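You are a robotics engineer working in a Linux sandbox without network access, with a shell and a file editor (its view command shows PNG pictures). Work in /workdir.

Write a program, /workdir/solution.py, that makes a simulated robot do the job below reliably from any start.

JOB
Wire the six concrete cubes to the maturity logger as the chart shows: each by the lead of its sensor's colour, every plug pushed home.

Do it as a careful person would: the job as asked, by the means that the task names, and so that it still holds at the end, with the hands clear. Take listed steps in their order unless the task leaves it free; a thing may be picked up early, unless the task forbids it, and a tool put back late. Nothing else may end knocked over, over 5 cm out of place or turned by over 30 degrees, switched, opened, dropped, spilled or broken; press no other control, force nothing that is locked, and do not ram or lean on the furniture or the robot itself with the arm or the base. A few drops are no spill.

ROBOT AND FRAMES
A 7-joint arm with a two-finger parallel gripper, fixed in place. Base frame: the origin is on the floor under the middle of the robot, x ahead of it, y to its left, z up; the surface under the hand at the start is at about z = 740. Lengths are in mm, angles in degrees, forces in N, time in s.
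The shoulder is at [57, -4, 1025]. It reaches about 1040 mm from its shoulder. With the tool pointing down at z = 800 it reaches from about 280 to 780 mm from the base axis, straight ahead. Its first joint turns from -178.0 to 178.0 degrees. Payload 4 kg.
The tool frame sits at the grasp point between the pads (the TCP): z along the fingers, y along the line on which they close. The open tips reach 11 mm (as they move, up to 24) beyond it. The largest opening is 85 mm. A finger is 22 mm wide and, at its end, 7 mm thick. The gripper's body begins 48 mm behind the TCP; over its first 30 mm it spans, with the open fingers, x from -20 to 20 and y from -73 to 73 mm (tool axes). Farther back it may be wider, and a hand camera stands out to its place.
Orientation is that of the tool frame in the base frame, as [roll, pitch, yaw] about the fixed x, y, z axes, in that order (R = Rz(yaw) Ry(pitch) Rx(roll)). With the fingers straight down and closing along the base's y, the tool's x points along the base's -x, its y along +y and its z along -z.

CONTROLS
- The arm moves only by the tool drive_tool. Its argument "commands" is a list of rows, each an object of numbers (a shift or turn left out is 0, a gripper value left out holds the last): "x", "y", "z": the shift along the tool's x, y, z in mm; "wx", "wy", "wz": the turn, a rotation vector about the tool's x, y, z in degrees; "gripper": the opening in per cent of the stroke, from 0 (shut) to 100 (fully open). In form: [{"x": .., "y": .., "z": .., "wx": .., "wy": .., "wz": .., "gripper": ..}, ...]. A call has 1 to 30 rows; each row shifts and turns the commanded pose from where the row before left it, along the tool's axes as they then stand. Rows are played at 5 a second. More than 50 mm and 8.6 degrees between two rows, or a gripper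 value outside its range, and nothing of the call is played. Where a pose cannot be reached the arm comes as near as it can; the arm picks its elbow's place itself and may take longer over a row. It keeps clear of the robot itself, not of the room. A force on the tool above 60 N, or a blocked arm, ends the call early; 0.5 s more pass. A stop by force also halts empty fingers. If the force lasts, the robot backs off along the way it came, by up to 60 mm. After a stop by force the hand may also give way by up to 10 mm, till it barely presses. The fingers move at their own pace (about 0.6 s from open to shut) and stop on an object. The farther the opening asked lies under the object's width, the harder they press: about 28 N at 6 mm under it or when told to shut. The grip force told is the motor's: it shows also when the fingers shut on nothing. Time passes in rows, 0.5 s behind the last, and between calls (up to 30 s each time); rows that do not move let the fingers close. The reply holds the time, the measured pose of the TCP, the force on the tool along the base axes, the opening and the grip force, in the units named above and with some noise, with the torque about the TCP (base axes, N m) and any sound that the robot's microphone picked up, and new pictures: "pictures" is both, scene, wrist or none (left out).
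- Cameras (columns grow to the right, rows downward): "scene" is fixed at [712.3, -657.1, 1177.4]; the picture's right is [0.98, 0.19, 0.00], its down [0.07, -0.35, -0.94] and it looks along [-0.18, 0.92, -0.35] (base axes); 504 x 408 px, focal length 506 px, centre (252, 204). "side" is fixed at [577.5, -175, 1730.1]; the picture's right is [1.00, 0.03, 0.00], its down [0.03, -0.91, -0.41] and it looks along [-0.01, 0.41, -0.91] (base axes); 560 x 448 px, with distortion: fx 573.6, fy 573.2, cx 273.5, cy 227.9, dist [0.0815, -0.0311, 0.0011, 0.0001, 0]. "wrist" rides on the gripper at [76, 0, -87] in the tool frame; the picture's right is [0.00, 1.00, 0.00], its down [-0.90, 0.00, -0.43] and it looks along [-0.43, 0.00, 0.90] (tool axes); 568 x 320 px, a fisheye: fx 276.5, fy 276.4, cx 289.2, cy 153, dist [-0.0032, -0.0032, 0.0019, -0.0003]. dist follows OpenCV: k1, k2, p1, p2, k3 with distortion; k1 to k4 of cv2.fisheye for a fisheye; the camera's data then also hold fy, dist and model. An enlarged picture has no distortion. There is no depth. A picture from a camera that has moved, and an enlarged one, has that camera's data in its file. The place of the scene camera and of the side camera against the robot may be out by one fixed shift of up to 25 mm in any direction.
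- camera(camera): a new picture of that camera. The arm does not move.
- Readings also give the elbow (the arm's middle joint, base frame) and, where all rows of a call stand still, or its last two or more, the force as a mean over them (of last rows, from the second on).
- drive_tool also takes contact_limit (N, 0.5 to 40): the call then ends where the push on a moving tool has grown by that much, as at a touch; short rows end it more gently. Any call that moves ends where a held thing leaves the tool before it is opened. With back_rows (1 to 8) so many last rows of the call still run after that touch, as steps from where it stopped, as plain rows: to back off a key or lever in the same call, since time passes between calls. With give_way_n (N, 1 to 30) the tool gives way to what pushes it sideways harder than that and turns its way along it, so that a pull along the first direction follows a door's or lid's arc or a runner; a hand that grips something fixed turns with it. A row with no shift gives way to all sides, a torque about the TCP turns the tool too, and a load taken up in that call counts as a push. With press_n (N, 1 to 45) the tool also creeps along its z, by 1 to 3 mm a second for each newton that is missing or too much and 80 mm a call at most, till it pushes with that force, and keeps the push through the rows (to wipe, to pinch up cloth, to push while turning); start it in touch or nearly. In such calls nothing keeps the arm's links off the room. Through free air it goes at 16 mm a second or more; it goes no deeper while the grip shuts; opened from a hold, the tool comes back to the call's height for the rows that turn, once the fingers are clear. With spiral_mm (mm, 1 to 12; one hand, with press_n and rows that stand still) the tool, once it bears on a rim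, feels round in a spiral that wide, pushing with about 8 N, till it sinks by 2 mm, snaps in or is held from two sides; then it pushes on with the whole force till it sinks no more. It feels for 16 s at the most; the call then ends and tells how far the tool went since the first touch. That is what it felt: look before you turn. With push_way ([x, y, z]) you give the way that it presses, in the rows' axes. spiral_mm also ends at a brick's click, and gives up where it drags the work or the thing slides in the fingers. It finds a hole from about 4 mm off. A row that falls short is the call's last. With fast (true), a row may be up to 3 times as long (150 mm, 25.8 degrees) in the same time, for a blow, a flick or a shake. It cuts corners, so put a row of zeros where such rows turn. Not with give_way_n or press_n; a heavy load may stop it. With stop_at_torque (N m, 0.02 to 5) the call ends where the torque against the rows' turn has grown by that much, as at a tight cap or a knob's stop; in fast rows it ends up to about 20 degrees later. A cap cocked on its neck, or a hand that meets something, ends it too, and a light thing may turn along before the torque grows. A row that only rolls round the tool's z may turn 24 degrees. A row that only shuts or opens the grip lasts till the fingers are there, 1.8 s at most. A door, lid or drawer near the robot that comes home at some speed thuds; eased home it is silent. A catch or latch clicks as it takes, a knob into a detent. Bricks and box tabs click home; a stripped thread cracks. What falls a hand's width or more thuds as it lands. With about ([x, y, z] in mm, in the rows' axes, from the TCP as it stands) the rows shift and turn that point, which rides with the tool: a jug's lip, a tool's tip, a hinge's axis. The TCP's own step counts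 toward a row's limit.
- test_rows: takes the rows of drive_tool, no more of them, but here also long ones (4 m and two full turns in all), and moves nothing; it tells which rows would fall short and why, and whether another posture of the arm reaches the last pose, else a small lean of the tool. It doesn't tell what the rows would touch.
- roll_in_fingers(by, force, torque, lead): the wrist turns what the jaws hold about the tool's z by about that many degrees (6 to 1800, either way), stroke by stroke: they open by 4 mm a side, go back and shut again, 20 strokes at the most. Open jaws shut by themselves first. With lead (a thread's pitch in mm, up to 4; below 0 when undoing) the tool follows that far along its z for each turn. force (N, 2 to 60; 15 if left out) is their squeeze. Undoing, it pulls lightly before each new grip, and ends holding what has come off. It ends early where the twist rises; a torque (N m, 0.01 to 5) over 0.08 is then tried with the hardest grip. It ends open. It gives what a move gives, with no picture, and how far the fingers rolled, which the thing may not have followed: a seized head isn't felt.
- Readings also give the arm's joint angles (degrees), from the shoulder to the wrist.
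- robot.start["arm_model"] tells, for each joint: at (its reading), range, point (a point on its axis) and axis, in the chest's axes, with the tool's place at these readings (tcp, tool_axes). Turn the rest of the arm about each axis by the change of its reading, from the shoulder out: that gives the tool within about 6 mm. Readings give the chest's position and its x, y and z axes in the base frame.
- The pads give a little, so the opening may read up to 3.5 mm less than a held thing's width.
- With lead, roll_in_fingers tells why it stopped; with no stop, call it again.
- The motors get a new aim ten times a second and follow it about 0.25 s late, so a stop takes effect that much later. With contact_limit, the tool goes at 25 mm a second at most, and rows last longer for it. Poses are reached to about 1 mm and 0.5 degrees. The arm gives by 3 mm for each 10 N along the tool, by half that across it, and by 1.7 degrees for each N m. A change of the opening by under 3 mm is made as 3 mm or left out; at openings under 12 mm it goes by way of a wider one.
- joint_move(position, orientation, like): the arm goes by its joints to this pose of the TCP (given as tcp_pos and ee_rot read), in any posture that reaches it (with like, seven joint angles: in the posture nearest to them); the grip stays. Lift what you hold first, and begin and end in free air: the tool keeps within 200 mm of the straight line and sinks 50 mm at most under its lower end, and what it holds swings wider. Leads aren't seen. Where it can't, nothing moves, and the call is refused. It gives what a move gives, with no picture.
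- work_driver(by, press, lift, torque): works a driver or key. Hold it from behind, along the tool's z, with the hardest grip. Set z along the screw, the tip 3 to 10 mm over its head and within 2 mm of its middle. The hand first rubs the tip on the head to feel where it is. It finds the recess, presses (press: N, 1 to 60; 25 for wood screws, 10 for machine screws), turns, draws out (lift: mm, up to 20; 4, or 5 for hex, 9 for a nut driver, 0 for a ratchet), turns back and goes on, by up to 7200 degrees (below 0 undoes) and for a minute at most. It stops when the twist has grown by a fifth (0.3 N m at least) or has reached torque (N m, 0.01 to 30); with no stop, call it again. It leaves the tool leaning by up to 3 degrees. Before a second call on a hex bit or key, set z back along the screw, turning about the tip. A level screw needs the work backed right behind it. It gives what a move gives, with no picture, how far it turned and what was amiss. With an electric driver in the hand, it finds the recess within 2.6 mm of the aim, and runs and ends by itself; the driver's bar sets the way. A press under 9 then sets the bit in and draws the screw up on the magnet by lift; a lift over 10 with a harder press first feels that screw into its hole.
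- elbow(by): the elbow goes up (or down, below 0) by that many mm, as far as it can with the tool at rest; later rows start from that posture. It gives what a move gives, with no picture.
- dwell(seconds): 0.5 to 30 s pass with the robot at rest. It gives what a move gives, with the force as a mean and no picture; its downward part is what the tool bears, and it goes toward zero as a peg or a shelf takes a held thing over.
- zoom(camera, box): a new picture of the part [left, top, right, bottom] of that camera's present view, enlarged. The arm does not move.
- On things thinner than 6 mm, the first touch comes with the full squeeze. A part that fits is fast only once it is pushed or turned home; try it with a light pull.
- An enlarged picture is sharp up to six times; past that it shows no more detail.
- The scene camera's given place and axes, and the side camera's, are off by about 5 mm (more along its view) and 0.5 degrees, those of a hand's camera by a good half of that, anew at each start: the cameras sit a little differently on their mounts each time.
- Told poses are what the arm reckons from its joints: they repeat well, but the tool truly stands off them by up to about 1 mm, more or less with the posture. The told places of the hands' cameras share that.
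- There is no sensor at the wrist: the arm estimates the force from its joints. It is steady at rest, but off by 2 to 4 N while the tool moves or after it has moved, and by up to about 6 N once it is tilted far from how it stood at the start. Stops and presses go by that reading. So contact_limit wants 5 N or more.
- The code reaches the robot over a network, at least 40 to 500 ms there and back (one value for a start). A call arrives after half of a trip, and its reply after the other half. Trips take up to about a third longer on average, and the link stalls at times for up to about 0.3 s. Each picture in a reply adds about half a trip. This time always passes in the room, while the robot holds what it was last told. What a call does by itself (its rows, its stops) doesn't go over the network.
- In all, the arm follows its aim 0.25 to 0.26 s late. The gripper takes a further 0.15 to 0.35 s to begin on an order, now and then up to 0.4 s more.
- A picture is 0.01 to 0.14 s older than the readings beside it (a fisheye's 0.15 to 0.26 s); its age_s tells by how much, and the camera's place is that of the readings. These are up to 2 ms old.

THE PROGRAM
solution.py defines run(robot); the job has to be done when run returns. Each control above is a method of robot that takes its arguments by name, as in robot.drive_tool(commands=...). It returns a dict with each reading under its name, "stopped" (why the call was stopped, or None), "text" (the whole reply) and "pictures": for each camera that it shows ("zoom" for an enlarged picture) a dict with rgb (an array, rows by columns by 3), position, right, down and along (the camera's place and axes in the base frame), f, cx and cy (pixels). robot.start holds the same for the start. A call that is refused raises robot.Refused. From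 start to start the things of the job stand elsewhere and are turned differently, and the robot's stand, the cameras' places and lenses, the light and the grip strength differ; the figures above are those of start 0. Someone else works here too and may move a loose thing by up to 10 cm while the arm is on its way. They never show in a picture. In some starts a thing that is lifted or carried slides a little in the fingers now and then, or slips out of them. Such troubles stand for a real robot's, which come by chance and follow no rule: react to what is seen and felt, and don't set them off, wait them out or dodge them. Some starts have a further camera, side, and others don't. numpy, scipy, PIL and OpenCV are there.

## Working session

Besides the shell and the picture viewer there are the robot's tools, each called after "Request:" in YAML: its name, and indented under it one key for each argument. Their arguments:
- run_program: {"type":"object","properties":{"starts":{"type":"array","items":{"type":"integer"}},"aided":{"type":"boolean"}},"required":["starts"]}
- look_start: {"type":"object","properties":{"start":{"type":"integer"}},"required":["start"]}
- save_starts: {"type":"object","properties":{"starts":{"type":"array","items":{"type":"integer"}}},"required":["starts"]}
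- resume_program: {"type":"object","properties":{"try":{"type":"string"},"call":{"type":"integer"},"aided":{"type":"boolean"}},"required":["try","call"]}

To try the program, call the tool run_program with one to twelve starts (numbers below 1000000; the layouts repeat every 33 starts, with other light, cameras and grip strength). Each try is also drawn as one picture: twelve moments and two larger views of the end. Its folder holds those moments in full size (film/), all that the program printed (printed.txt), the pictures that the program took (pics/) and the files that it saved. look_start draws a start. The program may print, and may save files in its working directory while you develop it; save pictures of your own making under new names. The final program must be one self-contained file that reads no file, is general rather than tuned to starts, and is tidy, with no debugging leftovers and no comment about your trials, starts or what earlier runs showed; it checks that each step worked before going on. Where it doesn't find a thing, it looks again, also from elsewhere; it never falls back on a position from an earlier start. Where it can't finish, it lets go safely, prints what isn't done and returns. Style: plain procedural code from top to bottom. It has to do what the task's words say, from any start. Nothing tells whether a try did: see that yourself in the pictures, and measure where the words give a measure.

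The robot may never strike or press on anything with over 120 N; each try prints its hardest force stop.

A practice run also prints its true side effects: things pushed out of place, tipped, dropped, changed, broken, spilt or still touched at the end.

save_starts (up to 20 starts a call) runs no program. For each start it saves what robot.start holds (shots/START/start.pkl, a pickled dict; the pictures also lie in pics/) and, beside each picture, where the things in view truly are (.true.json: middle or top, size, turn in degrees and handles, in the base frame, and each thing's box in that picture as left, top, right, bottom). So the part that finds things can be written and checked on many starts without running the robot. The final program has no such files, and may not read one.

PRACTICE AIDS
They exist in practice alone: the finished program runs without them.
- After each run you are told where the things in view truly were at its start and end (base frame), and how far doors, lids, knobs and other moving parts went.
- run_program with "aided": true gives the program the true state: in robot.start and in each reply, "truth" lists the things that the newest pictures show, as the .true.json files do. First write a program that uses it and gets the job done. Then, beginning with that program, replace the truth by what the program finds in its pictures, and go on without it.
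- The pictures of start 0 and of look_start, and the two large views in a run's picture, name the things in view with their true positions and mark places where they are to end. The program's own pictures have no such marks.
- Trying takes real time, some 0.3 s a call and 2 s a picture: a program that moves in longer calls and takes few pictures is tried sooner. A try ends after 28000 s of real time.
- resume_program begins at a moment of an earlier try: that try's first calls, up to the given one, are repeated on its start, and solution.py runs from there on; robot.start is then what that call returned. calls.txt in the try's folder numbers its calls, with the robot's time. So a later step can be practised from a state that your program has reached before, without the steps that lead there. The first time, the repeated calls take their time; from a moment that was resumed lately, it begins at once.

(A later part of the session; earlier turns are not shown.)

```bash
cd /workdir; sed -n 860,1280p solution.py
```

```text
            columns, rows = np.round(PLUG_PATTERN[part] @ level(np.array([way, way + 90]))[:, :2] * [1, -1]).astype(int).T + 28
            kernel = np.zeros((57, 57), np.float32)
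            np.add.at(kernel, (rows, columns), 1 / len(rows))
            return cv2.filter2D(image, -1, kernel, borderType=cv2.BORDER_CONSTANT)
        scores.append(plug_score(mean_over, own, black))

    found = []
    for row, column in list(zip(*peaks(np.max(scores, 0), 0.2, 15)))[:5]:
        start = np.array([*grid[row, column, :2], headings[np.argmax([score[row, column] for score in scores])]])
        fit = minimize(lambda p: -score_at(picture, shares[colour], shares["black"], np.array([*p[:2], near[2]]), level(p[2])),
                       start, method="Nelder-Mead",
                       options={"initial_simplex": start + np.diag([1.0, 1.0, 4.0, 0.0])[:, :3], "xatol": 0.1, "fatol": 0.01})
        found.append({"colour": colour, "score": -fit.fun, "place": np.array([*fit.x[:2], near[2]]), "heading": fit.x[2]})
    return sorted(found, key=lambda plug: -plug["score"])


def grip_seen(picture, pose, held, slides):
    """How a plug sits in the fingers, by its barrel's two rims: it may have slid along the pads or swung between them."""
    slide, swing = combinations(np.arange(*slides, 0.2), np.arange(-28, 28.1))

    def plug_at(slide, swing):
        pin = Rotation.from_euler("y", swing[:, None], degrees=True).apply(held["pin"])
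        return held["middle"] - PINCH * held["pin"] + (PINCH + slide[:, None]) * pin, pin

    middles, pins = plug_at(slide, swing)
    colours = cv2.GaussianBlur(np.log(picture["rgb"] + np.float32(20)), (0, 0), 1.2)
    edges = np.sqrt(np.linalg.norm(np.gradient(colours, axis=0), axis=2))
    around = np.radians(np.arange(-50, 51, 10))[:, None]
    arcs = np.sin(around) * [0, 1, 0] + np.cos(around) * np.cross([0, 1, 0], pins)[:, None]

    def edge_at(along, radius):
        rims = (middles + along * pins)[:, None] + radius * arcs
        return np.nan_to_num(sample(picture, rims @ hand_axes(pose).T + pose[:3], edges)).mean(1)

    score = (edge_at(BARREL_FRONT - 0.3, PLUG_RADIUS) - edge_at(BARREL_FRONT - 2.5, PLUG_RADIUS) / 2
             + edge_at(BARREL_BACK + 0.9, BOOT_RADIUS) - edge_at(BARREL_BACK + 4, PLUG_RADIUS) / 2)
    best = np.argmax(score - 0.002 * np.abs(slide) - 0.004 * np.abs(swing))
    middles, pins = plug_at(slide, swing - np.clip(0.35 * swing, -2, 2))
    return dict(held, middle=middles[best], pin=pins[best], slide=slide[best], swing=swing[best], score=score[best])


def look_at_grip(job, held, slides):
    centre = in_base(present_pose(job), [held["middle"] + np.mean(slides) * held["pin"]])[0]
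    return grip_seen(close_up(job, centre, 32 + np.ptp(slides) / 2), present_pose(job), held, slides)


def sits_well(grip, leeway=0.0):
    """Whether a plug is held so that it can be set into a hole: held farther back it skews, and swung it buckles."""
    return grip["score"] > 0.62 - leeway / 50 and -5.5 - leeway < grip["slide"] < 4.3 + leeway and abs(grip["swing"]) < 11 + leeway


def socket_seen(picture, hole, end):
    """Where a socket's ring or a sensor stands, by the part of its outline that a plug can't hide, and how well that matches."""
    arcs = [(RING_RADIUS, 0, np.arange(-120, 121, 3))]
    if end == "sensor":
        arcs = [(SENSOR_RADIUS, CUBE_TOP - SENSOR_TOP, np.arange(-81, 82, 3)), (SENSOR_RADIUS - 1, 0, np.r_[111:151:3, -150:-110:3])]
    towards, middle = heading(picture["position"] - hole), project(picture, hole)
    outline, onward = (project(picture, np.vstack([hole + z * UP + radius * level(towards + turn + around) for radius, z, around in arcs]))
                       for turn in (0, 1))
    match = outline_match(edge_directions(np.float32(picture["rgb"])), (outline - middle) * [1, -1], 90 - heading(onward - outline))
    grid = top_grid(hole, 3 if end == "logger" else 14, 0.2)
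    match = np.nan_to_num(sample(picture, grid, cv2.GaussianBlur(match, (0, 0), 1.5)))
    return grid.reshape(-1, 3)[match.argmax()], match.max()


def rise_seen(picture, hole):
    """How far a plug stands above its seat, by where its black boot begins: infinite if there is none, None if it isn't clear."""
    if hole_near(picture, hole, 3)[1] > 0.8:
        return np.inf
    rises = np.arange(-7, 17, 0.1)
    strip = hole + (SEATED_BOOT + rises[:, None, None]) * UP + BOOT_RADIUS * level(heading(picture["position"] - hole) + np.arange(-24, 25, 6))
    light = np.log(np.nan_to_num(sample(picture, strip).max(2)) + 20).mean(1)
    steps = np.correlate(light, np.r_[np.ones(25), -np.ones(25)] / 25, "valid")
    rise = rises[25 + steps.argmax()]
    return rise if steps.max() > 0.55 and rise > -1.5 else None


# ---------------------------------------------------------------- the survey

def find_logger(job):
    """Find the logger, set the bench's frame by it and measure the hand camera's mounting error."""
    around = [520 * level(way) + UP * LOGGER_TOP for way in (0.0, 35.0, -35.0, 70.0, -70.0)]
    for place in orange_places(job["robot"].start["pictures"].values())[:3] + around:
        place = place + 50 * level(heading(place))
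        score, middle, angle = socket_row(look_at(job, place, 380, 300), place, 260, np.arange(0, 180, 1.5))
        if score > 0.7:
            break
    else:
        return False
    if level(angle + 90) @ (middle - job["arm"]["shoulder"]) < 0:
        angle += 180
    place_logger(job, middle, angle)
    bearing = heading(middle - job["arm"]["shoulder"])
    views = ((0, 0, 330), (-100, 0, 230), (-50, -20, 240), (0, 35, 260), (50, -20, 240), (100, 0, 230))
    sightings = [ring_sighting(look_at(job, middle, distance, 110, slope, bearing + turn), middle, angle)
                 for turn, slope, distance in views]
    job["camera error"], middle, angle = fit_logger(sightings, middle, angle)
    place_logger(job, middle, angle)
    return True


def place_logger(job, middle, angle):
    job.update(origin=middle * [1, 1, 0], angle=angle, bench=np.c_[level(angle), level(angle + 90), UP])
    job["obstacles"].update(logger=bench_block(job, [-106, -50, BENCH_Z], [106, 50, LOGGER_TOP]),
                            feet=bench_block(job, [-12, -70, BENCH_Z], [12, 70, BENCH_Z + 7]),
                            wall=bench_block(job, [-900, -900, 0], [-610, 900, 2000]))
    job["walls"] = [POST, job["obstacles"]["wall"]]
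    job["obstacles"]["cubes"] = bench_block(job, [-520, -60, BENCH_Z], [520, 70, SENSOR_TOP])


def place_cube(job, colour, picture, sensor):
    job["sensors"][colour] = hole_near(picture, sensor, 4)[0]
    job["obstacles"][colour, "cube"] = cube_under(picture, job["sensors"][colour], job["angle"])
    job["obstacles"][colour, "sensor"] = block(job["sensors"][colour] - 8 * UP, job["angle"], [34, 34, 16])


def find_cubes(job):
    """Find the six sensors, tell their colours apart and note where their cubes stand."""
    seen = []
    for along, away, slope in ((-300, 10, 0), (300, 10, 0), (-220, 30, 20), (220, 30, 20), (-420, 60, 10), (420, 60, 10)):
        place = from_bench(job, [along, away, SENSOR_TOP])
        picture = look_at(job, place, 320, 220, slope, job["angle"] + 90)
        for sensor in sensors_in(picture, place, 240):
            if sensor["score"] > 0.55 and hole_near(picture, sensor["place"], 4)[1] > 0.8:
                if all(np.linalg.norm(sensor["place"] - other["place"]) > 50 for other in seen):
                    seen.append(dict(sensor, picture=picture))
        if len(seen) >= 6:
            seen = sorted(seen, key=lambda sensor: -sensor["score"])[:6]
            for sensor, colour in zip(*linear_sum_assignment([colour_misfits(sensor["rgb"]) for sensor in seen])):
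                place_cube(job, COLOURS[colour], seen[sensor]["picture"], seen[sensor]["place"])
            del job["obstacles"]["cubes"]
            return True
    return False


def find_cube_again(job, colour):
    """Look for a sensor round the place where it last stood."""
    place = job["sensors"][colour]
    for slope in (0, 25):
        picture = look_at(job, place, 300, 190, slope, job["angle"] + 90)
        for sensor in sensors_in(picture, place, 150):
            if sensor["score"] > 0.45 and COLOURS[colour_misfits(sensor["rgb"]).argmin()] == colour:
                place_cube(job, colour, picture, sensor["place"])
                return


def find_chart(job):
    """Read the chart and note where it stands."""
    for along, distance, slope in ((0, 440, 55), (-120, 400, 60), (120, 400, 60), (0, 550, 50), (0, 360, 65)):
        place = from_bench(job, [along, 410, BENCH_Z + 130])
        found = read_chart(look_at(job, place, distance, 280, slope, job["angle"] + 90), job["angle"])
        if found:
            job["channels"], stand = found
            centre = on_chart(stand, 0.0, CHART_SIZE[1] / 2)
            job["obstacles"]["chart"] = block(centre + 40 * level(stand[2] + 90) - 23 * UP, stand[2],
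                                              [CHART_SIZE[0] + 10, 100, CHART_SIZE[1] + 10], CHART_LEAN)
            return True
    return False


# ---------------------------------------------------------------- taking a plug

def lead_masks(picture, grid):
    """For each colour, where its lead shows on a grid of points."""
    shares = {name: np.nan_to_num(sample(picture, grid, share)) for name, share in shares_of(picture).items()}
    shares["white"] = cv2.morphologyEx(shares["white"], cv2.MORPH_TOPHAT, disc(17))
    return [cv2.morphologyEx(np.uint8(shares[name] > 0.5), cv2.MORPH_OPEN, np.ones((2, 2))) for name in COLOURS]


def crossings(picture, centre, half):
    """For each two colours, how often the first one's lead lies on the second one's, which then seems to end beside it."""
    masks = lead_masks(picture, top_grid(np.array([*centre[:2], BENCH_Z + 3]), half, 1.0))
    for mask in masks:
        _, labels, stats, _ = cv2.connectedComponentsWithStats(mask)
        mask[np.hypot(stats[:, cv2.CC_STAT_WIDTH], stats[:, cv2.CC_STAT_HEIGHT])[labels] < 24] = 0
    near = [cv2.dilate(mask, np.ones((3, 3))) for mask in masks]
    downs, rights = np.mgrid[-12:13, -12:13]
    counts = np.zeros((len(masks), len(masks)))
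    for under, mask in enumerate(masks):
        area, *sums = (cv2.filter2D(np.float32(mask), -1, np.float32((np.hypot(downs, rights) < 12.5) * part)) for part in (1, downs, rights))
        inward = np.array(sums) / np.maximum(area, 1)
        for row, column in zip(*peaks(mask * np.hypot(*inward) * (area < 90), 4.0, 9)):
            beyond = np.array([[row], [column]]) - inward[:, row, column, None] * [0.4, 0.8, 1.2, 1.6, 2.0]
            rows, columns = np.clip(np.round(beyond).astype(int), 0, len(mask) - 1)
            counts[:, under] += [over != under and other[rows, columns].any() for over, other in enumerate(near)]
    return counts / 2


def gap_map(grid, taken):
    return {"corner": grid[0, 0], "gaps": cv2.distanceTransform(np.uint8(~taken), cv2.DIST_L2, 5)}


def gaps_at(gap_map, points):
    """How far points are from the nearest thing on a map."""
    index = np.round((points[..., :2] - gap_map["corner"][:2]) * [1, -1]).astype(int)
    inside = ((index >= 0) & (index < len(gap_map["gaps"]))).all(-1)
    index = np.clip(index, 0, len(gap_map["gaps"]) - 1)
    return gap_map["gaps"][index[..., 1], index[..., 0]] * inside


def clutter_map(picture, centre, half):
    """A map of where leads lie on the bench or it isn't seen."""
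    grid = top_grid(np.array([*centre[:2], BENCH_Z + 3]), half, 1.0)
    return gap_map(grid, np.any(lead_masks(picture, grid), 0) | np.isnan(sample(picture, grid)[..., 0]))


def follow_lead(own_map, start, way):
    """Points 6 mm apart along a lead from its plug's boot on, with the lead's heading at each."""
    points, ways, lost = [start], [way], 0
    turns = np.arange(-36, 37, 3.0)
    while len(points) < 36 and lost < 3:
        ahead = points[-1] + np.arange(3, 13, 1.5)[:, None, None] * level(ways[-1] + turns)
        sides = [gaps_at(own_map, ahead + side * level(ways[-1] + turns + 90)) for side in (-1.5, 0, 1.5)]
        misfit = np.minimum(sides, 4).mean((0, 1)) + 0.012 * np.abs(turns)
        lost = lost + 1 if misfit.min() > 1.6 else 0
        ways.append(ways[-1] + turns[misfit.argmin()])
        points.append(points[-1] + 6 * level(ways[-1]))
    return np.array(points[:len(points) - lost]), np.array(ways[:len(ways) - lost])


def surroundings(picture, plug):
    """Maps of all leads, of other colours and of other plugs round a plug; its own lead; and where others lie across it."""
    z = plug["place"][2] - 3
    grid = top_grid(np.array([*plug["place"][:2], z]), 240, 1.0)
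    masks, unseen = lead_masks(picture, grid), np.isnan(sample(picture, grid)[..., 0])
    shown, pin = at_height(picture, project(picture, plug["place"]), z), level(plug["heading"])
    along, across = (grid - shown) @ pin, np.abs((grid - shown) @ level(plug["heading"] + 90))
    outside = (np.abs(along) > 30) | (across > PLUG_RADIUS + 2)
    own = masks.pop(COLOURS.index(plug["colour"])) > 0
    others, thick = np.zeros_like(own), np.zeros_like(own)
    for mask in masks:
        _, labels = cv2.connectedComponents(mask)
        others |= (mask > 0) & (np.bincount(labels.ravel(), outside.ravel())[labels] > 30)
    for mask in masks + [np.uint8(own & outside)]:
        thick |= cv2.dilate(cv2.erode(mask, disc(8)), disc(13)) > 0
    covers = others & (across < 3.5) & (along > BOOT_END) & (along < BARREL_FRONT + 2)
    return {"leads": gap_map(grid, others | own & outside | unseen), "others": gap_map(grid, others | unseen),
            "plugs": gap_map(grid, thick), "covers": grid[covers] + 8 * UP if covers.sum() > 10 else np.zeros((0, 3)),
            "lead": follow_lead(gap_map(grid, own), shown + BOOT_END * pin, plug["heading"] + 180)}


def pad_corners(opening):
    return np.array([(x, y, PAD_END) for x in (-PAD_HALF, PAD_HALF) for y in (-opening / 2 - 6, opening / 2 + 6)])


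def grasp_poses(place, facing, tilt, roll, opening):
    """Poses with the pads' lower ends round a plug's axis at a place, and just touching what it lies on."""
    facing, tilt, roll = np.broadcast_arrays(facing, tilt, roll)
    pinch = np.stack([-8 * np.clip(tilt / 25, -1, 1), 0 * tilt, 0 * tilt + PAD_END - 4], -1)
    poses = pose_with(pinch, place, facing, tilt, roll)
    poses[..., 2] += place[..., 2] - PLUG_RADIUS - in_base(poses, pad_corners(opening))[..., 2].min(-1)
    return poses


def crowding(gap_map, poses, opening, inner=7.0):
    """The share of the fingers' way down and inwards that runs over something on a map."""
    along, across = combinations(np.arange(-10, 11, 4), np.arange(inner, opening / 2 + 8, 2.5))
    ways = level(poses[:, 3:4] + [0, 90])
    middles = in_base(poses, pad_corners(0))
    weights = np.exp(-(middles[..., 2:] - middles[..., 2:].min(1, keepdims=True)) / 8)
    middles = (middles * weights).sum(1) / weights.sum(1)
    points = middles[:, None] + np.c_[np.r_[along, along], np.r_[across, -across]] @ ways
    return (gaps_at(gap_map, points) < 1).mean(1)


def traps(near, poses):
    """Which grasps would get a lead that lies across the plug between the fingers."""
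    in_tool = (near["covers"] - poses[:, None, :3]) @ hand_axes(poses)
    return (np.abs(in_tool[..., 0]) < PAD_HALF + 6).any(1)


def reachable(job, poses, spare):
    """Which poses the arm can take and also come down to from above."""
    return spare_at(job, poses, [0, HOVER]).max(1) > spare


def habit(job, poses):
    """A cost that favours the grasp over which the hand already stands, and shuns those like one that failed."""
    cost = 12.0 * (miss(job, shifted(poses, UP * HOVER)) > 70)
    for failed in job["failed"]:
        apart = np.linalg.norm(poses[:, :3] - failed[:3], axis=1) + 0.4 * np.abs(wrap(poses[:, 3:] - failed[3:])).sum(1)
        cost += 4 * np.maximum(20 - apart, 0)
    return cost


def plugging_grasp(job, plug, near):
    """The grasp from behind in which a plug can be pushed home, if there is reach and room for it."""
    turn, behind = combinations([0, -8, 8, -16, 16], PINCH + np.array([0, -1.5, 2]))
    poses = grasp_poses(plug["place"] - behind[:, None] * level(plug["heading"]), plug["heading"] + turn, PICK_TILT, 0, OPENING)
    crowd, room = crowding(near["leads"], poses, OPENING), hand_room(job, poses, OPENING)
    cost = np.abs(turn) + 2 * np.abs(behind - PINCH) + 300 * crowd + np.maximum(12 - room, 0) + habit(job, poses)
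    good = reachable(job, poses, 3) & (room > 4) & (crowd < 0.04) & (cost < 60)
    if not good.any():
        return None
    return {"kind": "plugging", "pose": poses[good][cost[good].argmin()], "opening": OPENING, "cost": cost[good].min(), "height": 1.2}


def fetching_grasp(job, plug, near):
    """Any grasp in which a plug can be moved to a better place; held upright, the pads can stay above the leads beside it."""
    best, off_top = None, UP * 6 * (plug["place"][2] > PLUG_Z)
    misses = sum(np.linalg.norm(place - plug["place"]) < 15 for place in job["missed"])
    for opening, turns in ((18, [0]), (OPENING, [0, -10, 10]), (32, [-20, 20, -30, 30]), (40, [-40, 40])):
        turn, about, tilt, roll, behind = combinations(turns, [0, 180], np.arange(-30, 56, 10), np.arange(-14, 15, 7), [9, 3, -4, -9])
        poses = grasp_poses(plug["place"] - behind[:, None] * level(plug["heading"]),
                            plug["heading"] + turn + about, tilt, roll, opening)
        cost = 50 + 0.02 * turn ** 2 + 0.12 * roll ** 2 + 0.1 * np.abs(tilt - 15) + 0.3 * np.abs(behind - 3) + 4 * (opening < OPENING)
        cost += 15 * (about > 0) + 45 * (np.abs(roll) > 10) + 25 * misses
        good = reachable(job, poses, 3) & ~traps(near, poses)
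        poses, cost, upright = poses[good], cost[good], ((np.abs(tilt) <= 10) & (roll == 0))[good]
        if good.any():
            room, crowd = hand_room(job, shifted(poses, off_top), opening), crowding(near["leads"], poses, opening)
            cost += np.where(upright, 70, 200) * crowd + 500 * crowding(near["plugs"], poses, opening)
            cost += 600 * crowding(near["others"], poses, opening, 1.0) * (len(near["covers"]) > 0)
            cost += 2 * np.maximum(12 - room, 0) + 1000 * (room < 3) + habit(job, poses)
            pick = cost.argmin()
            if cost[pick] < (best["cost"] if best else 1000):
                best = {"kind": "fetching", "pose": poses[pick], "opening": opening, "cost": cost[pick],
                        "height": 3.6 if upright[pick] and crowd[pick] > 0.02 else 1.2}
    return best


def drawing_grasp(job, plug, near):
    """A grasp on a plug's lead, by which it can be drawn out from among other things."""
    (points, ways), best = near["lead"], None
    numbers = [number for number in range(2, len(points) - 1) if number < 12 or number % 2]
    for opening, turns in ((18, [0, -20, 20]), (32, [-40, 40]), (40, [-55, 55])) if numbers and plug["place"][2] == PLUG_Z else ():
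        number, turn, about, tilt = combinations(numbers, turns, [0, 180], [-25, 0, 15, 30, 45])
        poses = grasp_poses(points[number.astype(int)] + 3 * UP, ways[number.astype(int)] + turn + about, tilt, 0, opening)
        room = hand_room(job, poses, opening)
        cost = 95 + 0.8 * number + 0.015 * turn ** 2 + 0.1 * np.abs(tilt - 15) + 2 * np.maximum(12 - room, 0) + habit(job, poses)
        cost += 500 * (crowding(near["others"], poses, opening, 1.0) + crowding(near["plugs"], poses, opening, 1.0))
        cost += 1000 * ((room < 3) | traps(near, poses) | ~reachable(job, poses, 3))
        if cost.min() < (best["cost"] if best else 1000):
            best = {"kind": "drawing", "pose": poses[cost.argmin()], "opening": opening, "cost": cost.min(), "height": 0.6}
    return best


def grasp_for(job, plug, picture):
    """The best grasp for a plug, with the way in which to slide it out if a lead lies across it."""
    near = surroundings(picture, plug)
    if plug["score"] > 0.55 and plug["place"][2] == PLUG_Z and len(near["covers"]) == 0:
        grasp = plugging_grasp(job, plug, near)
        if grasp:
            return grasp
    grasps = [grasp for grasp in (fetching_grasp(job, plug, near), drawing_grasp(job, plug, near)) if grasp]
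    if not grasps:
        return None
    grasp = min(grasps, key=lambda grasp: grasp["cost"])
    pinch = in_base(grasp["pose"], [[0, 0, PAD_END]])[0]
    if len(near["covers"]):
        grasp["way out"] = level(heading(pinch - near["covers"].mean(0)))
    grasp["alone"] = grasp["kind"] == "fetching" and gaps_at(near["others"], near["lead"][0][:5]).min() > 3 and "way out" not in grasp
    return grasp


def hidden(job, picture, place):
    """Whether something that stands on the bench is between the camera and a place."""
    line = np.linspace(place, picture["position"], 80)
    return room_for(line, 0.0, job["obstacles"].values()) < 0


def loose_plugs(job, picture, colour, near, half, least):
    """The loose plugs of a colour round a place, leaving out faint ones next to clear ones or found wrong before."""
    plugs = [plug for plug in plugs_in(picture, colour, near, half)
             if plug["score"] > least and not hidden(job, picture, plug["place"]) and rests(job, plug["place"])
             and (plug["score"] > 0.7 or all(np.linalg.norm(plug["place"] - place) > 15 for place in job["mistaken"]))]
    return [plug for plug in plugs if plug["score"] > plugs[0]["score"] - 0.35]


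def rests(job, place):
    """Whether there is something under a place for a plug to lie on."""
    return room_for(place[None], PLUG_RADIUS + 2, [BENCH, *job["obstacles"].values()]) < 0


def overview(job, place, distance):
    """A picture of the bench round a place; a wide one also renews the map of where leads lie."""
    picture = look_at(job, place, distance, 0.62 * distance)
    if distance >= WIDE_VIEW:
        job["clutter"] = clutter_map(picture, place, 260)
    return picture


def bench_views(job, views):
    return [(from_bench(job, [along, away, PLUG_Z]), distance, least) for along, away, distance, least in views]


def search_views(job, colour, thorough):
    """Where to look for a plug: on the bench, on the logger and its cube (first, if it fell there), and if need be in the corners."""
    tops = [from_bench(job, [0, 0, LOGGER_TOP]), np.array([*job["sensors"][colour][:2], CUBE_TOP])]
    first, on_top = bench_views(job, FIRST_VIEWS), [(top + PLUG_RADIUS * UP, 260, 0.6) for top in tops]
    return (on_top + first if job["fallen"] else first + on_top) + bench_views(job, MORE_VIEWS if thorough else [])


def choose_plug(job, colour, thorough):
    """A loose plug of a colour and a grasp for it; of two, the one more hemmed in, as the other will be pulled about."""
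    for place, distance, least in search_views(job, colour, thorough):
        picture = overview(job, place, distance)
        plugs = loose_plugs(job, picture, colour, place, 0.7 * distance, least)[:2]
        for plug in sorted(plugs, key=lambda plug: room_for(plug["place"][None], 0.0, job["obstacles"].values())):
            grasp = grasp_for(job, plug, picture)
            if grasp:
                job["fallen"] = plug["place"][2] > PLUG_Z
                return plug, grasp
    return None, None


def held_as(plug, pose):
    """A plug's middle and pin in the tool's frame once the fingers have shut on it at a pose."""
    axes = hand_axes(pose)
    along = np.cross([0, 1, 0], UP @ axes)
    along *= np.copysign(1, along @ (level(plug["heading"]) @ axes)) / np.linalg.norm(along)
    return {"colour": plug["colour"], "middle": (plug["place"] - pose[:3]) @ axes * [1, 0, 1], "pin": along, "pose": pose}


def come_over(job, plug, grasp, hole):
    """Bring the open fingers over a plug and look again from there, till the grasp stands."""
    for _ in range(4):
        hover, planned = shifted(grasp["pose"], UP * HOVER), grasp
        later_costs = carrying_costs(job, held_as(plug, grasp["pose"]), hole) if grasp["kind"] == "plugging" else 0.0
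        set_fingers(job, max([OPENING] + [wide for wide in (36, 48, 60) if hand_room(job, hover, wide)[0] > 10]))
        if not travel(job, hover, onward=HOVER, later_costs=later_costs):
```

```bash
cd /workdir; sed -n 1280,1801p solution.py | head -270
```

```text
        if not travel(job, hover, onward=HOVER, later_costs=later_costs):
            break
        picture = close_up(job, plug["place"], 100)
        plugs = loose_plugs(job, picture, plug["colour"], plug["place"], 60, 0.36)
        if not plugs and grasp["kind"] == "drawing":
            return plug, grasp
        if not plugs:
            job["mistaken"].append(plug["place"])
            break
        plug = min(plugs, key=lambda other: np.linalg.norm(other["place"] - plug["place"]))
        grasp = grasp_for(job, plug, picture)
        if not grasp:
            break
        if miss(job, shifted(grasp["pose"], UP * HOVER)) < 70 and grasp["kind"] in (planned["kind"], "fetching"):
            return plug, grasp
    job["failed"].append(planned["pose"])
    return None, None


def take(job, plug, grasp):
    """Lower the fingers round a plug and pick it up. Tells how it is held, or None."""
    if go(job, shifted(grasp["pose"], UP * HOVER), opening=grasp["opening"], step=20):
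        go(job, shifted(grasp["pose"], UP * 16), contact_limit=15)
    return pick_up(job, plug, grasp)


def shut_at(job, pose, height):
    """Feel for the ground with the open fingers and shut them just above it. Tells how high they touched, and their opening."""
    if not job["reading"]["stopped"]:
        go(job, shifted(pose, UP * -3), step=2.5, contact_limit=6)
    touch = present_pose(job)[2] - pose[2]
    if touch > 8:
        return touch, 0.0
    go(job, shifted(pose, UP * (touch + (height if touch < 2.2 else 0.3))))
    return touch, set_fingers(job, 0)


def pick_up(job, plug, grasp):
    """Shut the fingers on a plug and lift it. Tells how it is held, or None.

    For plugging, the grip is looked at first, and taken anew where the plug lies farther along than was thought.
    """
    pose, kind = grasp["pose"], grasp["kind"]
    for tries_left in (2, 1, 0):
        touch, width = shut_at(job, pose, grasp["height"])
        if not (0.8 < width < 9 if kind == "drawing" else 9 < width < 26):
            job["failed"].append(pose)
            if kind == "fetching":
                job["missed"].append(plug["place"])
            if plug["score"] < 0.7:
                job["mistaken"].append(plug["place"])
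            let_go(job, grasp["opening"], UP * HOVER)
            return None
        held = dict(held_as(plug, present_pose(job)), firm=False, alone=grasp.get("alone", True))
        if kind != "plugging" or touch > 2.2 or width > 13.5:
            break
        grip = look_at_grip(job, held, (-24, 16))
        held["firm"], shift = sits_well(grip), (grip["slide"] + (4 if grip["slide"] > 4 else 1)) * level(plug["heading"])
        if held["firm"] or np.linalg.norm(shift) < 4 or not tries_left or hand_room(job, shifted(pose, shift), LOOSE_OPENING)[0] < 3:
            break
        plug, pose = dict(plug, place=plug["place"] + shift), shifted(pose, shift)
        set_fingers(job, LOOSE_OPENING)
        go(job, shifted(pose, UP * 2.5), step=6)
    if kind == "plugging" and not held["firm"]:
        job["failed"].append(pose)
    slid = shifted(np.tile(present_pose(job), (4, 1)), np.outer([55, 35, 20, 0], grasp.get("way out", [0, 0, 0])) + 6 * UP)
    slid = slid[np.argmax(np.r_[(reachable(job, slid, 2) & (hand_room(job, slid, 12) > 5))[:3], True])]
    go(job, slid, shifted(slid, UP * 29), step=15)
    return held if holding(job) else None


def let_go(job, opening, away):
    set_fingers(job, opening)
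    go(job, shifted(present_pose(job), away), step=15)


def free_spot(job, held, anchor):
    """The pose in which to lay a held plug down so that it can be taken from behind, and how it will then lie."""
    taken = held["pose"]
    place, way = in_base(taken, [held["middle"]])[0], heading(hand_axes(taken) @ held["pin"])
    along, away, turn = combinations(np.arange(-260, 261, 20), np.arange(90, 291, 20), np.arange(-180, 180, 15))
    spots = from_bench(job, np.c_[along, away, 0 * turn + PLUG_Z])
    poses = pose_with(held["middle"], spots, taken[3] + turn, taken[4], taken[5])
    poses[:, 2] = taken[2] + PLUG_Z - place[2]
    cost = 0.08 * np.linalg.norm(spots - place, axis=1) + 0.2 * np.abs(turn)
    gaps = gaps_at(job["clutter"], spots[:, None] + np.array([-25, -9, 5, 22])[:, None] * level(way + turn)[:, None])
    cost += 3 * np.maximum([15, 32, 25, 15] - gaps, 0).sum(1)
    for failed in job["failed"]:
        cost += np.maximum(60 - np.linalg.norm(spots - failed[:3], axis=1), 0)
    if anchor is not None:
        cost += np.maximum(np.linalg.norm(spots - anchor, axis=1) - 350, 0)
    cheap = np.argsort(cost)[:3000]
    poses, spots, ways, cost = poses[cheap], spots[cheap], way + turn[cheap], cost[cheap]
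    later = [grasp_poses(spots - PINCH * level(ways), ways + off, PICK_TILT, 0, OPENING) for off in (0, -12, 12)]
    cost += 1000 * (spare_at(job, poses, [0, HOVER]).max(1) < 3) + 500 * ~reachable(job, later[0], 8)
    cost += sum(20 * ~reachable(job, grasps, 5) for grasps in later[1:])
    cheap = np.argsort(cost)[:600]
    cost = cost[cheap] + 20 * np.maximum(15 - hand_room(job, poses[cheap], 32), 0)
    cost += sum(weight * np.maximum(15 - hand_room(job, grasps[cheap], OPENING), 0) for weight, grasps in zip((10, 1, 1), later))
    best = cheap[cost.argmin()]
    return poses[best], {"colour": held["colour"], "score": 1.0, "place": spots[best], "heading": ways[best]}


def swing_back(pose, plug):
    """The poses through which the hand swings round a lying plug, from one grasp to the grasp from behind."""
    parts = np.linspace(0.2, 1, 5)
    return grasp_poses(plug["place"] - 8 * level(plug["heading"]), plug["heading"],
                       pose[4] + parts * (PICK_TILT - pose[4]), pose[5] * (1 - parts), LOOSE_OPENING)


def lay_down(job, held, anchor, hole, may_swing):
    """Carry a held plug to a free spot, for a better grip. Tells how it is then held, or else how it should lie.

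    Where the hand can swing round to the grasp from behind, the fingers only loosen, so that the lead can't turn the plug away.
    """
    pose, plug = free_spot(job, held, anchor)
    swing, swing_costs = swing_back(pose, plug), np.full(len(FLIPS), np.inf)
    if may_swing and held["alone"] and held["pin"][0] > 0 and hand_room(job, swing, LOOSE_OPENING).min() > 4:
        spare = spare_along(job, [pose, *swing[2::2], shifted(swing[-1], UP * 35)])[0]
        swing_costs = carrying_costs(job, held_as(plug, swing[-1]), hole) / 2 + 400 * (spare < 2) + 3 * np.maximum(8 - spare, 0)
    there = travel(job, shifted(pose, UP * 15), 800, 15, np.minimum(swing_costs, 120)) and holding(job)
    can_swing = swing_costs[cdist([job["reading"]["joint angles"]], postures(job, shifted(pose, UP * 15))[0][0]).argmin()] < 120
    if holding(job):
        now = present_pose(job)
        go(job, shifted(now, UP * (pose[2] + 0.5 - now[2])), step=4, contact_limit=8)
    if there and can_swing:
        set_fingers(job, LOOSE_OPENING)
        go(job, *shifted(swing, UP * 3), step=6)
        return pick_up(job, plug, {"kind": "plugging", "pose": swing[-1], "opening": OPENING, "height": 1.2}), None
    let_go(job, 28, UP * HOVER)
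    return None, plug if there else None


def high_pose(job, place, height):
    """The pose in which the arm can best hold a lead at a height above a place on the bench."""
    turn, tilt, nearer = combinations([0, -25, 25, -50, 50], np.arange(15, 126, 10), [0, 40, 80, 120, 180])
    bearing = heading(place - job["arm"]["shoulder"])
    poses = pose_with([0, 0, 0], [*place[:2], BENCH_Z + height] - nearer[:, None] * level(bearing), bearing + turn, tilt)
    cost = 0.1 * np.abs(turn) + 0.2 * np.abs(tilt - PICK_TILT) + 0.3 * nearer + 2 * np.maximum(30 - rough_room(job, poses), 0)
    return poses[np.argmin(cost + 10 * np.maximum(10 - spare_at(job, poses).max(1), 0))]


def laying_way(job, end):
    """Where to set a hanging plug down and where its lead is to bend, so that it lies without coils on the way to an end."""
    along, away, way = combinations(np.arange(-200, 201, 20), np.arange(160, 261, 20), np.arange(0, 360, 15))
    spots, pins, length = from_bench(job, np.c_[along, away, 0 * way + PLUG_Z]), level(way), LEAD_LENGTH - 200
    straight = (length ** 2 - ((spots - end) ** 2).sum(1)) / (2 * (length - (pins * (spots - end)).sum(1)))
    bends = spots - straight[:, None] * pins
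    gaps = gaps_at(job["clutter"], spots[:, None] + np.array([-50, -25, 0, 25])[:, None] * pins[:, None])
    later = grasp_poses(spots, way, PICK_TILT, 0, OPENING)
    cost = np.maximum(50 - gaps, 0).sum(1) + 2 * np.maximum(np.abs(to_bench(job, bends)[:, 1] - 210) - 60, 0)
    cost += 50 * ~reachable(job, later, 5) + 2 * np.clip(40 - hand_room(job, later, OPENING), 0, 60)
    return spots[cost.argmin()], bends[cost.argmin()]


def hoist(job, over):
    """Lift a held plug over a place till all of its lead hangs free, and lay the lead down behind the logger, on top of the others."""
    end = from_bench(job, [0, 120, PLUG_Z])
    spot, bend = laying_way(job, end)
    stops = [(over, 400, 0), (over, LEAD_LENGTH + 280, 0), (spot, LEAD_LENGTH + 200, 0), (spot, LEAD_LENGTH + 10, 12),
             (bend, LEAD_LENGTH - 30 - np.linalg.norm(bend - spot), 0), (end, 170, 0)]
    for place, height, settle in stops:
        there = travel(job, high_pose(job, place, height))
        if not holding(job):
            break
        if settle:
            note(job, job["robot"].dwell(seconds=settle))
    job["failed"] = [np.r_[place, 0, 0, 0] for place in np.linspace(spot, bend, 8)]


# ---------------------------------------------------------------- plugging in

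def socket_place(job, colour, end):
    if end == "sensor":
        return job["sensors"][colour]
    return socket_places(from_bench(job, [0, 0, LOGGER_TOP]), job["angle"])[job["channels"][colour] - 1]


def upright_at(held, hole, facing):
    """The poses with a held plug upright and its tip at a hole."""
    return pose_with(held["middle"] + PIN_TIP * held["pin"], hole, facing, -np.degrees(np.arctan2(held["pin"][0], held["pin"][2])))


def plugging_pose(job, held, hole):
    """The pose in which to put a held plug into a hole, with the hand on the side away from the leads if it can be."""
    facing = job["angle"] + np.arange(-180, 180, 5.0)
    poses = upright_at(held, hole, facing)
    spare = spare_at(job, poses, [-16, 30]).max(1)
    lowest = shifted(poses, UP * -14)
    room = hand_room(job, lowest, 18)
    cost = 0.2 * np.abs(wrap(facing - heading(hole - from_bench(job, [0, 600, 0])))) + habit(job, poses)
    cost += 2 * np.maximum(7 - spare, 0) + 2 * np.maximum(8 - room, 0) + 1000 * ((spare < 1.5) | (room < -1))
    cost += np.clip(5 - hand_room(job, lowest, 18, job["stems"].values()), 0, 15)
    return poses[cost.argmin()]


def carrying_costs(job, held, hole):
    """For each posture of the arm at a grasp, how much harder than from the best it is to carry the plug to a hole."""
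    over_hole, lifted = shifted(plugging_pose(job, held, hole), UP * 30), shifted(held["pose"], UP * 35)
    spare = spare_at(job, over_hole, [0, -45])[0]
    start_costs = np.maximum(14 - spare, 0) + 200 * np.maximum(2 - spare, 0)
    costs, _ = ways_to(job, over_hole, postures(job, over_hole)[0][0], start_costs, lifted, True, CARRY_HEIGHT, 35)
    return np.minimum(2 * (costs - costs.min()), 300)


def next_aim(tried):
    """Where by a hole to set the pin down, along the hand's facing and across it: the likeliest place not yet tried."""
    aims = np.transpose(combinations(np.arange(-5, 6, 0.25), np.arange(-3, 3.1, 0.5)))
    near_tried = (cdist(aims, np.reshape(tried, (-1, 2))) < 1.8).any(1)
    return aims[np.argmin(np.linalg.norm((aims - [1, 0]) * [1, 1.7], axis=1) + 20 * near_tried)]


def feel_for_hole(job, held, grip, hole, facing):
    """Set the pin down at a hole; where it doesn't sink in, look where it has landed and aim anew.

    Tells how the plug sits in the fingers once it is in, or None.
    """
    ways, tried = level(np.array([facing, facing + 90])), []
    for _ in range(7):
        pose = upright_at(grip, hole + next_aim(tried) @ ways, facing)
        rise = max(hole[2] + 4 - tip_of(job, grip)[2], 2 * len(tried[:1]))
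        go(job, shifted(present_pose(job), UP * rise), shifted(pose, UP * (4 if tried else 18)), shifted(pose, UP * 4), step=12)
        go(job, shifted(pose, UP * -16), step=1.6, contact_limit=12)
        depth, before = pose[2] - present_pose(job)[2], grip
        grip = look_at_grip(job, held, (grip["slide"] - 9, grip["slide"] + 4))
        if not holding(job) or grip["score"] < 0.5 or abs(grip["swing"] - before["swing"]) > 14:
            break
        if depth > 5.8 and tip_of(job, grip)[2] < hole[2] - 4.5:
            return dict(before, middle=before["middle"] + min(grip["slide"] - before["slide"], 0) * before["pin"])
        if not sits_well(grip, 5):
            break
        tried.append(ways @ (tip_of(job, grip) - hole))
    go(job, shifted(present_pose(job), UP * (30 + max(depth, 0))), step=10)
    return None


def tip_of(job, grip):
    return in_base(present_pose(job), [grip["middle"] + PIN_TIP * grip["pin"]])[0]


def pushing_pose(job, shoulder):
    """The pose, near the present one, in which the fingers shut on a standing plug's boot just above its shoulder."""
    facing, tilt = present_pose(job)[3:5]
    return pose_with(PAD_CORNER, shoulder + 3 * UP, facing, np.clip(tilt, -50, -30))


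def sweep(job, grip, hole):
    """Draw a held plug's pin over a socket and on to the back, which takes along a lead that lies across the socket."""
    pose, back = upright_at(grip, hole + 0.8 * UP, present_pose(job)[3]), level(job["angle"] + 90)
    ends = shifted(np.tile(pose, (4, 1)), np.outer([60, 50, 40, 25], back))
    end = ends[np.argmax(np.r_[(reachable(job, ends, 2) & (hand_room(job, ends, 12) > 3))[:3], True])]
    go(job, shifted(pose, 25 * UP), shifted(pose, 25 * UP - 14 * back), shifted(pose, -14 * back), step=3, contact_limit=8)
    go(job, end, step=5, contact_limit=7)
    go(job, shifted(present_pose(job), 35 * UP), step=15)


def set_in(job, held, end, blind):
    """Carry a held plug to its socket and stand it in the hole; 'blind' allows that where the socket's outline doesn't show.

    Tells the pose in which the fingers can then push on the plug's shoulder, or None, and whether the socket was in its place.
    """
    hole, in_place = socket_place(job, held["colour"], end), True
    pose = plugging_pose(job, held, hole)
    if not travel(job, shifted(pose, UP * 30), CARRY_HEIGHT, 45):
        job["failed"].append(pose)
        return None, True
    for swept in (False, True):
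        picture = close_up(job, hole + 35 * UP, 58)
        grip = grip_seen(picture, present_pose(job), held, (-14, 12))
        if end == "sensor":
```

```bash
cd /workdir; sed -n 1550,1801p solution.py
```

```text
            middle, match = socket_seen(picture, hole, end)
            hole, in_place = (middle, True) if match > 0.55 else (hole, False)
        seen, match = hole_near(picture, hole, 4)
        shows = match > 0.72 + 0.012 * np.linalg.norm(seen - hole)
        if not (holding(job) and sits_well(grip, 4) and (in_place or blind)):
            return None, in_place
        if shows or swept:
            break
        sweep(job, grip, hole)
        go(job, shifted(pose, UP * 30), step=12)
    grip = feel_for_hole(job, held, grip, seen if shows else hole, pose[3])
    return grip and pushing_pose(job, in_base(present_pose(job), [grip["middle"] + BARREL_BACK * grip["pin"]])[0]), in_place


def bear_down(job, clicks):
    """Push straight down harder and harder till a click is heard, seat the plug with one more push and ease off.

    A plug jams under a small sideways force and topples if the hand follows it far, so the hand gives way only a little.
    """
    pose = present_pose(job)
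    ways = np.array([-UP, -level(pose[3]), -level(pose[3] + 90)])
    at_rest = np.array(note(job, job["robot"].dwell(seconds=0.5))["wrist_force"])

    def push_with(wanted, most):
        moved = ways @ (in_base(present_pose(job), [PAD_CORNER]) - in_base(pose, [PAD_CORNER]))[0]
        step = GIVE * (wanted + ways @ (job["reading"]["wrist_force"] - at_rest))
        step[1:] = np.clip(moved[1:] + step[1:], -1.5, 1.5) - moved[1:]
        step = np.clip(step, [-25, -3, -3], [most, 3, 3])
        shift = (step - [0, 0.1 * step[0], 0]) @ ways @ hand_axes(pose) / 3
        note(job, job["robot"].drive_tool(commands=[dict(zip("xyz", map(float, shift)))] * 3 + [{"x": 0.0}] * 3))

    for wanted in PUSHES:
        if job["clicks"] > clicks or job["reading"]["stopped"] or present_pose(job)[2] < pose[2] - 18:
            break
        push_with(wanted, 10)
    if job["clicks"] > clicks:
        push_with((26, 0, 0), 10)
    push_with((7, 0, 0), 0)


def push_home(job, pose, clicks):
    """Shut the fingers on the boot of a plug that stands in its socket and push it home. Tells whether they met it."""
    met, misses = False, 0
    for _ in range(3):
        set_fingers(job, 19)
        for _ in range(3):
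            if miss(job, pose) > 2:
                go(job, pose, step=10)
        width = set_fingers(job, 0)
        if width > 9:
            pose = shifted(pose, UP * 3)
        elif width > 2:
            met = True
            bear_down(job, clicks)
        else:
            met, misses, pose = False, misses + 1, shifted(pose, UP * -2.5)
        if met and job["clicks"] > clicks or misses == 2:
            break
    return met


def backward(pose):
    """The shift that draws open fingers back from a standing plug."""
    return -45 * hand_axes(pose)[:, 2]


def note_plug(job, colour, end, rise):
    """Note how far a plug stands above its seat, infinite for an empty socket, and the obstacles that it and its lead make."""
    job["rises"][colour, end] = rise
    hole = socket_place(job, colour, end)
    for kind, size in (("obstacles", [11, 11, 38]), ("stems", [8, 8, 90]), ("cables", [70, 70, 80])):
        job[kind].pop((colour, end, "plug"), None)
        if rise < np.inf:
            job[kind][colour, end, "plug"] = block(hole + UP * size[2] / 2, job["angle"], size)


def check_seat(job, colour, end, from_here):
    """Measure from the side how a plug stands in its socket. A lead in the way can make it seem high, so that takes two views."""
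    rises = []
    for turn in [None] * from_here + [-90, -125, -55]:
        hole = socket_place(job, colour, end)
        picture = look_at(job, hole + 18 * UP, 210, 40, -55, job["angle"] + turn) if turn else close_up(job, hole + 15 * UP, 50)
        hole, match = socket_seen(picture, hole, end)
        rise = rise_seen(picture, hole) if match > 0.35 else None
        if rise is not None:
            rises.append(rise)
            if end == "sensor":
                job["sensors"][colour] = hole
            note_plug(job, colour, end, min(rises))
            if rise < SEAT_LEEWAY or len(rises) == 2:
                return
        elif end == "sensor" and turn == -90 and match < 0.5:
            find_cube_again(job, colour)


def pull_out(job, colour, end):
    """Take a standing plug by its barrel, draw it out and clear the socket. Tells how it is held.

    One that won't come out is pushed once more instead.
    """
    hole, rise = socket_place(job, colour, end), job["rises"][colour, end]
    lying = {"colour": colour, "place": from_bench(job, [0, 150, PLUG_Z]), "heading": job["angle"] - 90}
    held = held_as(lying, grasp_poses(lying["place"] - PINCH * level(lying["heading"]), lying["heading"], PICK_TILT, 0, OPENING))
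    note_plug(job, colour, end, np.inf)
    pose = shifted(plugging_pose(job, held, hole), UP * (rise + BARREL_FRONT - PIN_TIP - 2))
    note_plug(job, colour, end, rise)
    set_fingers(job, OPENING)
    if not travel(job, shifted(pose, backward(pose)), onward=35):
        job["failed"].append(pose)
        return None
    for _ in range(3):
        go(job, pose, step=6, contact_limit=10)
        width = set_fingers(job, 0)
        if not 9 < width < 18:
            break
        go(job, shifted(pose, UP * 21), step=1.5)
        grip = look_at_grip(job, held, (-10, 20))
        if holding(job) and pull(job) < 8 and (grip["score"] < 0.5 or tip_of(job, grip)[2] > hole[2] - 4):
            note_plug(job, colour, end, np.inf)
            sweep(job, grip, hole)
            return dict(held, middle=held["middle"] + grip["slide"] * held["pin"], firm=False, alone=True)
        set_fingers(job, 20)
    job["failed"].append(pose)
    push_home(job, pushing_pose(job, hole + UP * (SEATED_BOOT + rise)), job["clicks"])
    let_go(job, 20, backward(pose))
    return None


def stand_plug(job, colour, end, held):
    """Stand a plug of a colour in its socket, the held one or else a loose one, trying again where a step fails.

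    Tells the pose in which to push on it, or None, and the count of clicks before it went in.
    """
    other = ENDS[1 - ENDS.index(end)]
    anchor = socket_place(job, colour, other) if job["rises"][colour, other] < np.inf else None
    laid, swings, misses, blind, in_doubt = None, 0, 0, False, False
    for _ in range(20):
        hole, clicks = socket_place(job, colour, end), job["clicks"]
        if held and held["firm"]:
            pose, in_place = set_in(job, held, end, blind)
            if pose is not None:
                return pose, clicks
            held = dict(held, firm=False) if holding(job) else None
            in_doubt = not (in_place or blind)
        elif held:
            held, laid = lay_down(job, held, anchor, hole, may_swing=not in_doubt and swings % 3 < 2 and job["snags"] < 2)
            job["fallen"], swings = False, swings + 1
        elif misses + 2 * job["snags"] >= (8 if anchor is None else 4):
            break
        else:
            if in_doubt:
                find_cube_again(job, colour)
                blind, in_doubt = True, False
            if laid:
                pose = grasp_poses(laid["place"] - PINCH * level(laid["heading"]), laid["heading"], PICK_TILT, 0, OPENING)
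                plug, grasp, laid = laid, {"kind": "plugging", "pose": pose}, None
            else:
                plug, grasp = choose_plug(job, colour, thorough=anchor is None)
                if not plug:
                    break
            plug, grasp = come_over(job, plug, grasp, hole)
            held = plug and take(job, plug, grasp)
            misses += not held
    if held:
        lay_down(job, held, anchor, hole, may_swing=False)
    return None, job["clicks"]


def connect(job, colour, end):
    """Put a plug of a colour into the logger or the sensor and push it home.

    A plug that stays high, as it does with a lead caught under it, is drawn out and put in anew.
    """
    job.update(failed=[], missed=[], mistaken=[], fallen=False, snags=0)
    for _ in range(4):
        held = pull_out(job, colour, end) if job["rises"][colour, end] < np.inf else None
        if job["rises"][colour, end] == np.inf:
            pose, clicks = stand_plug(job, colour, end, held)
            if pose is None:
                return
            met = push_home(job, pose, clicks)
            let_go(job, 20, backward(pose))
            note_plug(job, colour, end, 0.0 if job["clicks"] > clicks else 6.0 if met else np.inf)
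        check_seat(job, colour, end, True)
        if job["rises"][colour, end] < SEAT_LEEWAY:
            return
        job["fallen"] = True


def wire(job, colour):
    """Put both plugs of a lead in. Where the second is out of reach or caught, the lead is unplugged, lifted free and put in anew."""
    for tries_left in (2, 1, 0):
        for end in ENDS:
            if job["rises"][colour, end] >= SEAT_LEEWAY and job["reading"]["t"] < PATIENCE:
                connect(job, colour, end)
            if job["rises"][colour, end] == np.inf:
                break
        ends_in = [end for end in ENDS if job["rises"][colour, end] < np.inf]
        if len(ends_in) != 1 or not tries_left or job["reading"]["t"] > PATIENCE:
            return
        held = pull_out(job, colour, ends_in[0])
        if held:
            hoist(job, from_bench(job, [to_bench(job, job["sensors"][colour])[0] / 3, 100, BENCH_Z]))
        if held and holding(job):
            lay_down(job, held, None, socket_place(job, colour, "logger"), may_swing=False)


def lead_order(job):
    """The colours in the order of work: a lead before those it lies on, and else the one nearest to the row first.

    A lead drawn out from under a loose one drags it along, and a far lead would come to lie on the nearer ones.
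    """
    halves = from_bench(job, [[250, 215, BENCH_Z], [-250, 215, BENCH_Z]])
    lies_on = sum(crossings(look_at(job, place, 370, 220, 0, job["angle"] + 90), place, 250) for place in halves)
    place, distance, least = bench_views(job, FIRST_VIEWS)[0]
    picture = overview(job, place, distance)
    plugs = [loose_plugs(job, picture, colour, place, 0.7 * distance, least) for colour in COLOURS]
    aways = np.array([np.mean([to_bench(job, plug["place"])[1] for plug in pair] or [400]) for pair in plugs])
    drawbacks = 500 * lies_on.T + np.maximum(aways[:, None] - aways, 0)
    order = min(permutations(range(len(COLOURS))), key=lambda order: np.triu(drawbacks[np.ix_(order, order)]).sum())
    return [COLOURS[index] for index in order]


def inspect(job):
    """Look along the row at every plug that has been put in, as its lead may have been pulled since."""
    for colour, end in sorted(job["rises"], key=lambda item: to_bench(job, socket_place(job, *item))[0]):
        if job["rises"][colour, end] < np.inf:
            check_seat(job, colour, end, False)


def run(robot):
    job = {"robot": robot, "reading": robot.start, "arm": arm_sizes(robot.start), "camera error": np.zeros(6), "clicks": 0,
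           "snags": 0, "obstacles": {}, "walls": [POST], "cables": {}, "stems": {}, "sensors": {}, "failed": [], "missed": [], "mistaken": []}
    job["lens"] = lens_in_tool(job)
    for name in robot.start["pictures"].keys() - {"wrist"}:
        job["obstacles"][name, "camera"] = block(robot.start["pictures"][name]["position"], 0, [100] * 3)
    for step, thing in ((find_logger, "logger"), (find_cubes, "six cubes"), (find_chart, "chart")):
        if not step(job):
            print(f"Nothing is wired: the {thing} could not be made out.")
            return
    order = lead_order(job)
    job["rises"] = dict.fromkeys(product(order, ENDS), np.inf)
    for _ in range(3):
        for colour in order:
            wire(job, colour)
        inspect(job)
        left = [item for item, rise in job["rises"].items() if rise >= SEAT_LEEWAY]
        if not left or job["reading"]["t"] > PATIENCE:
            break
    let_go(job, 85, 120 * UP)
    for colour, end in left:
        print(f"Not done: the {colour} lead is not home in its {end}.")
```

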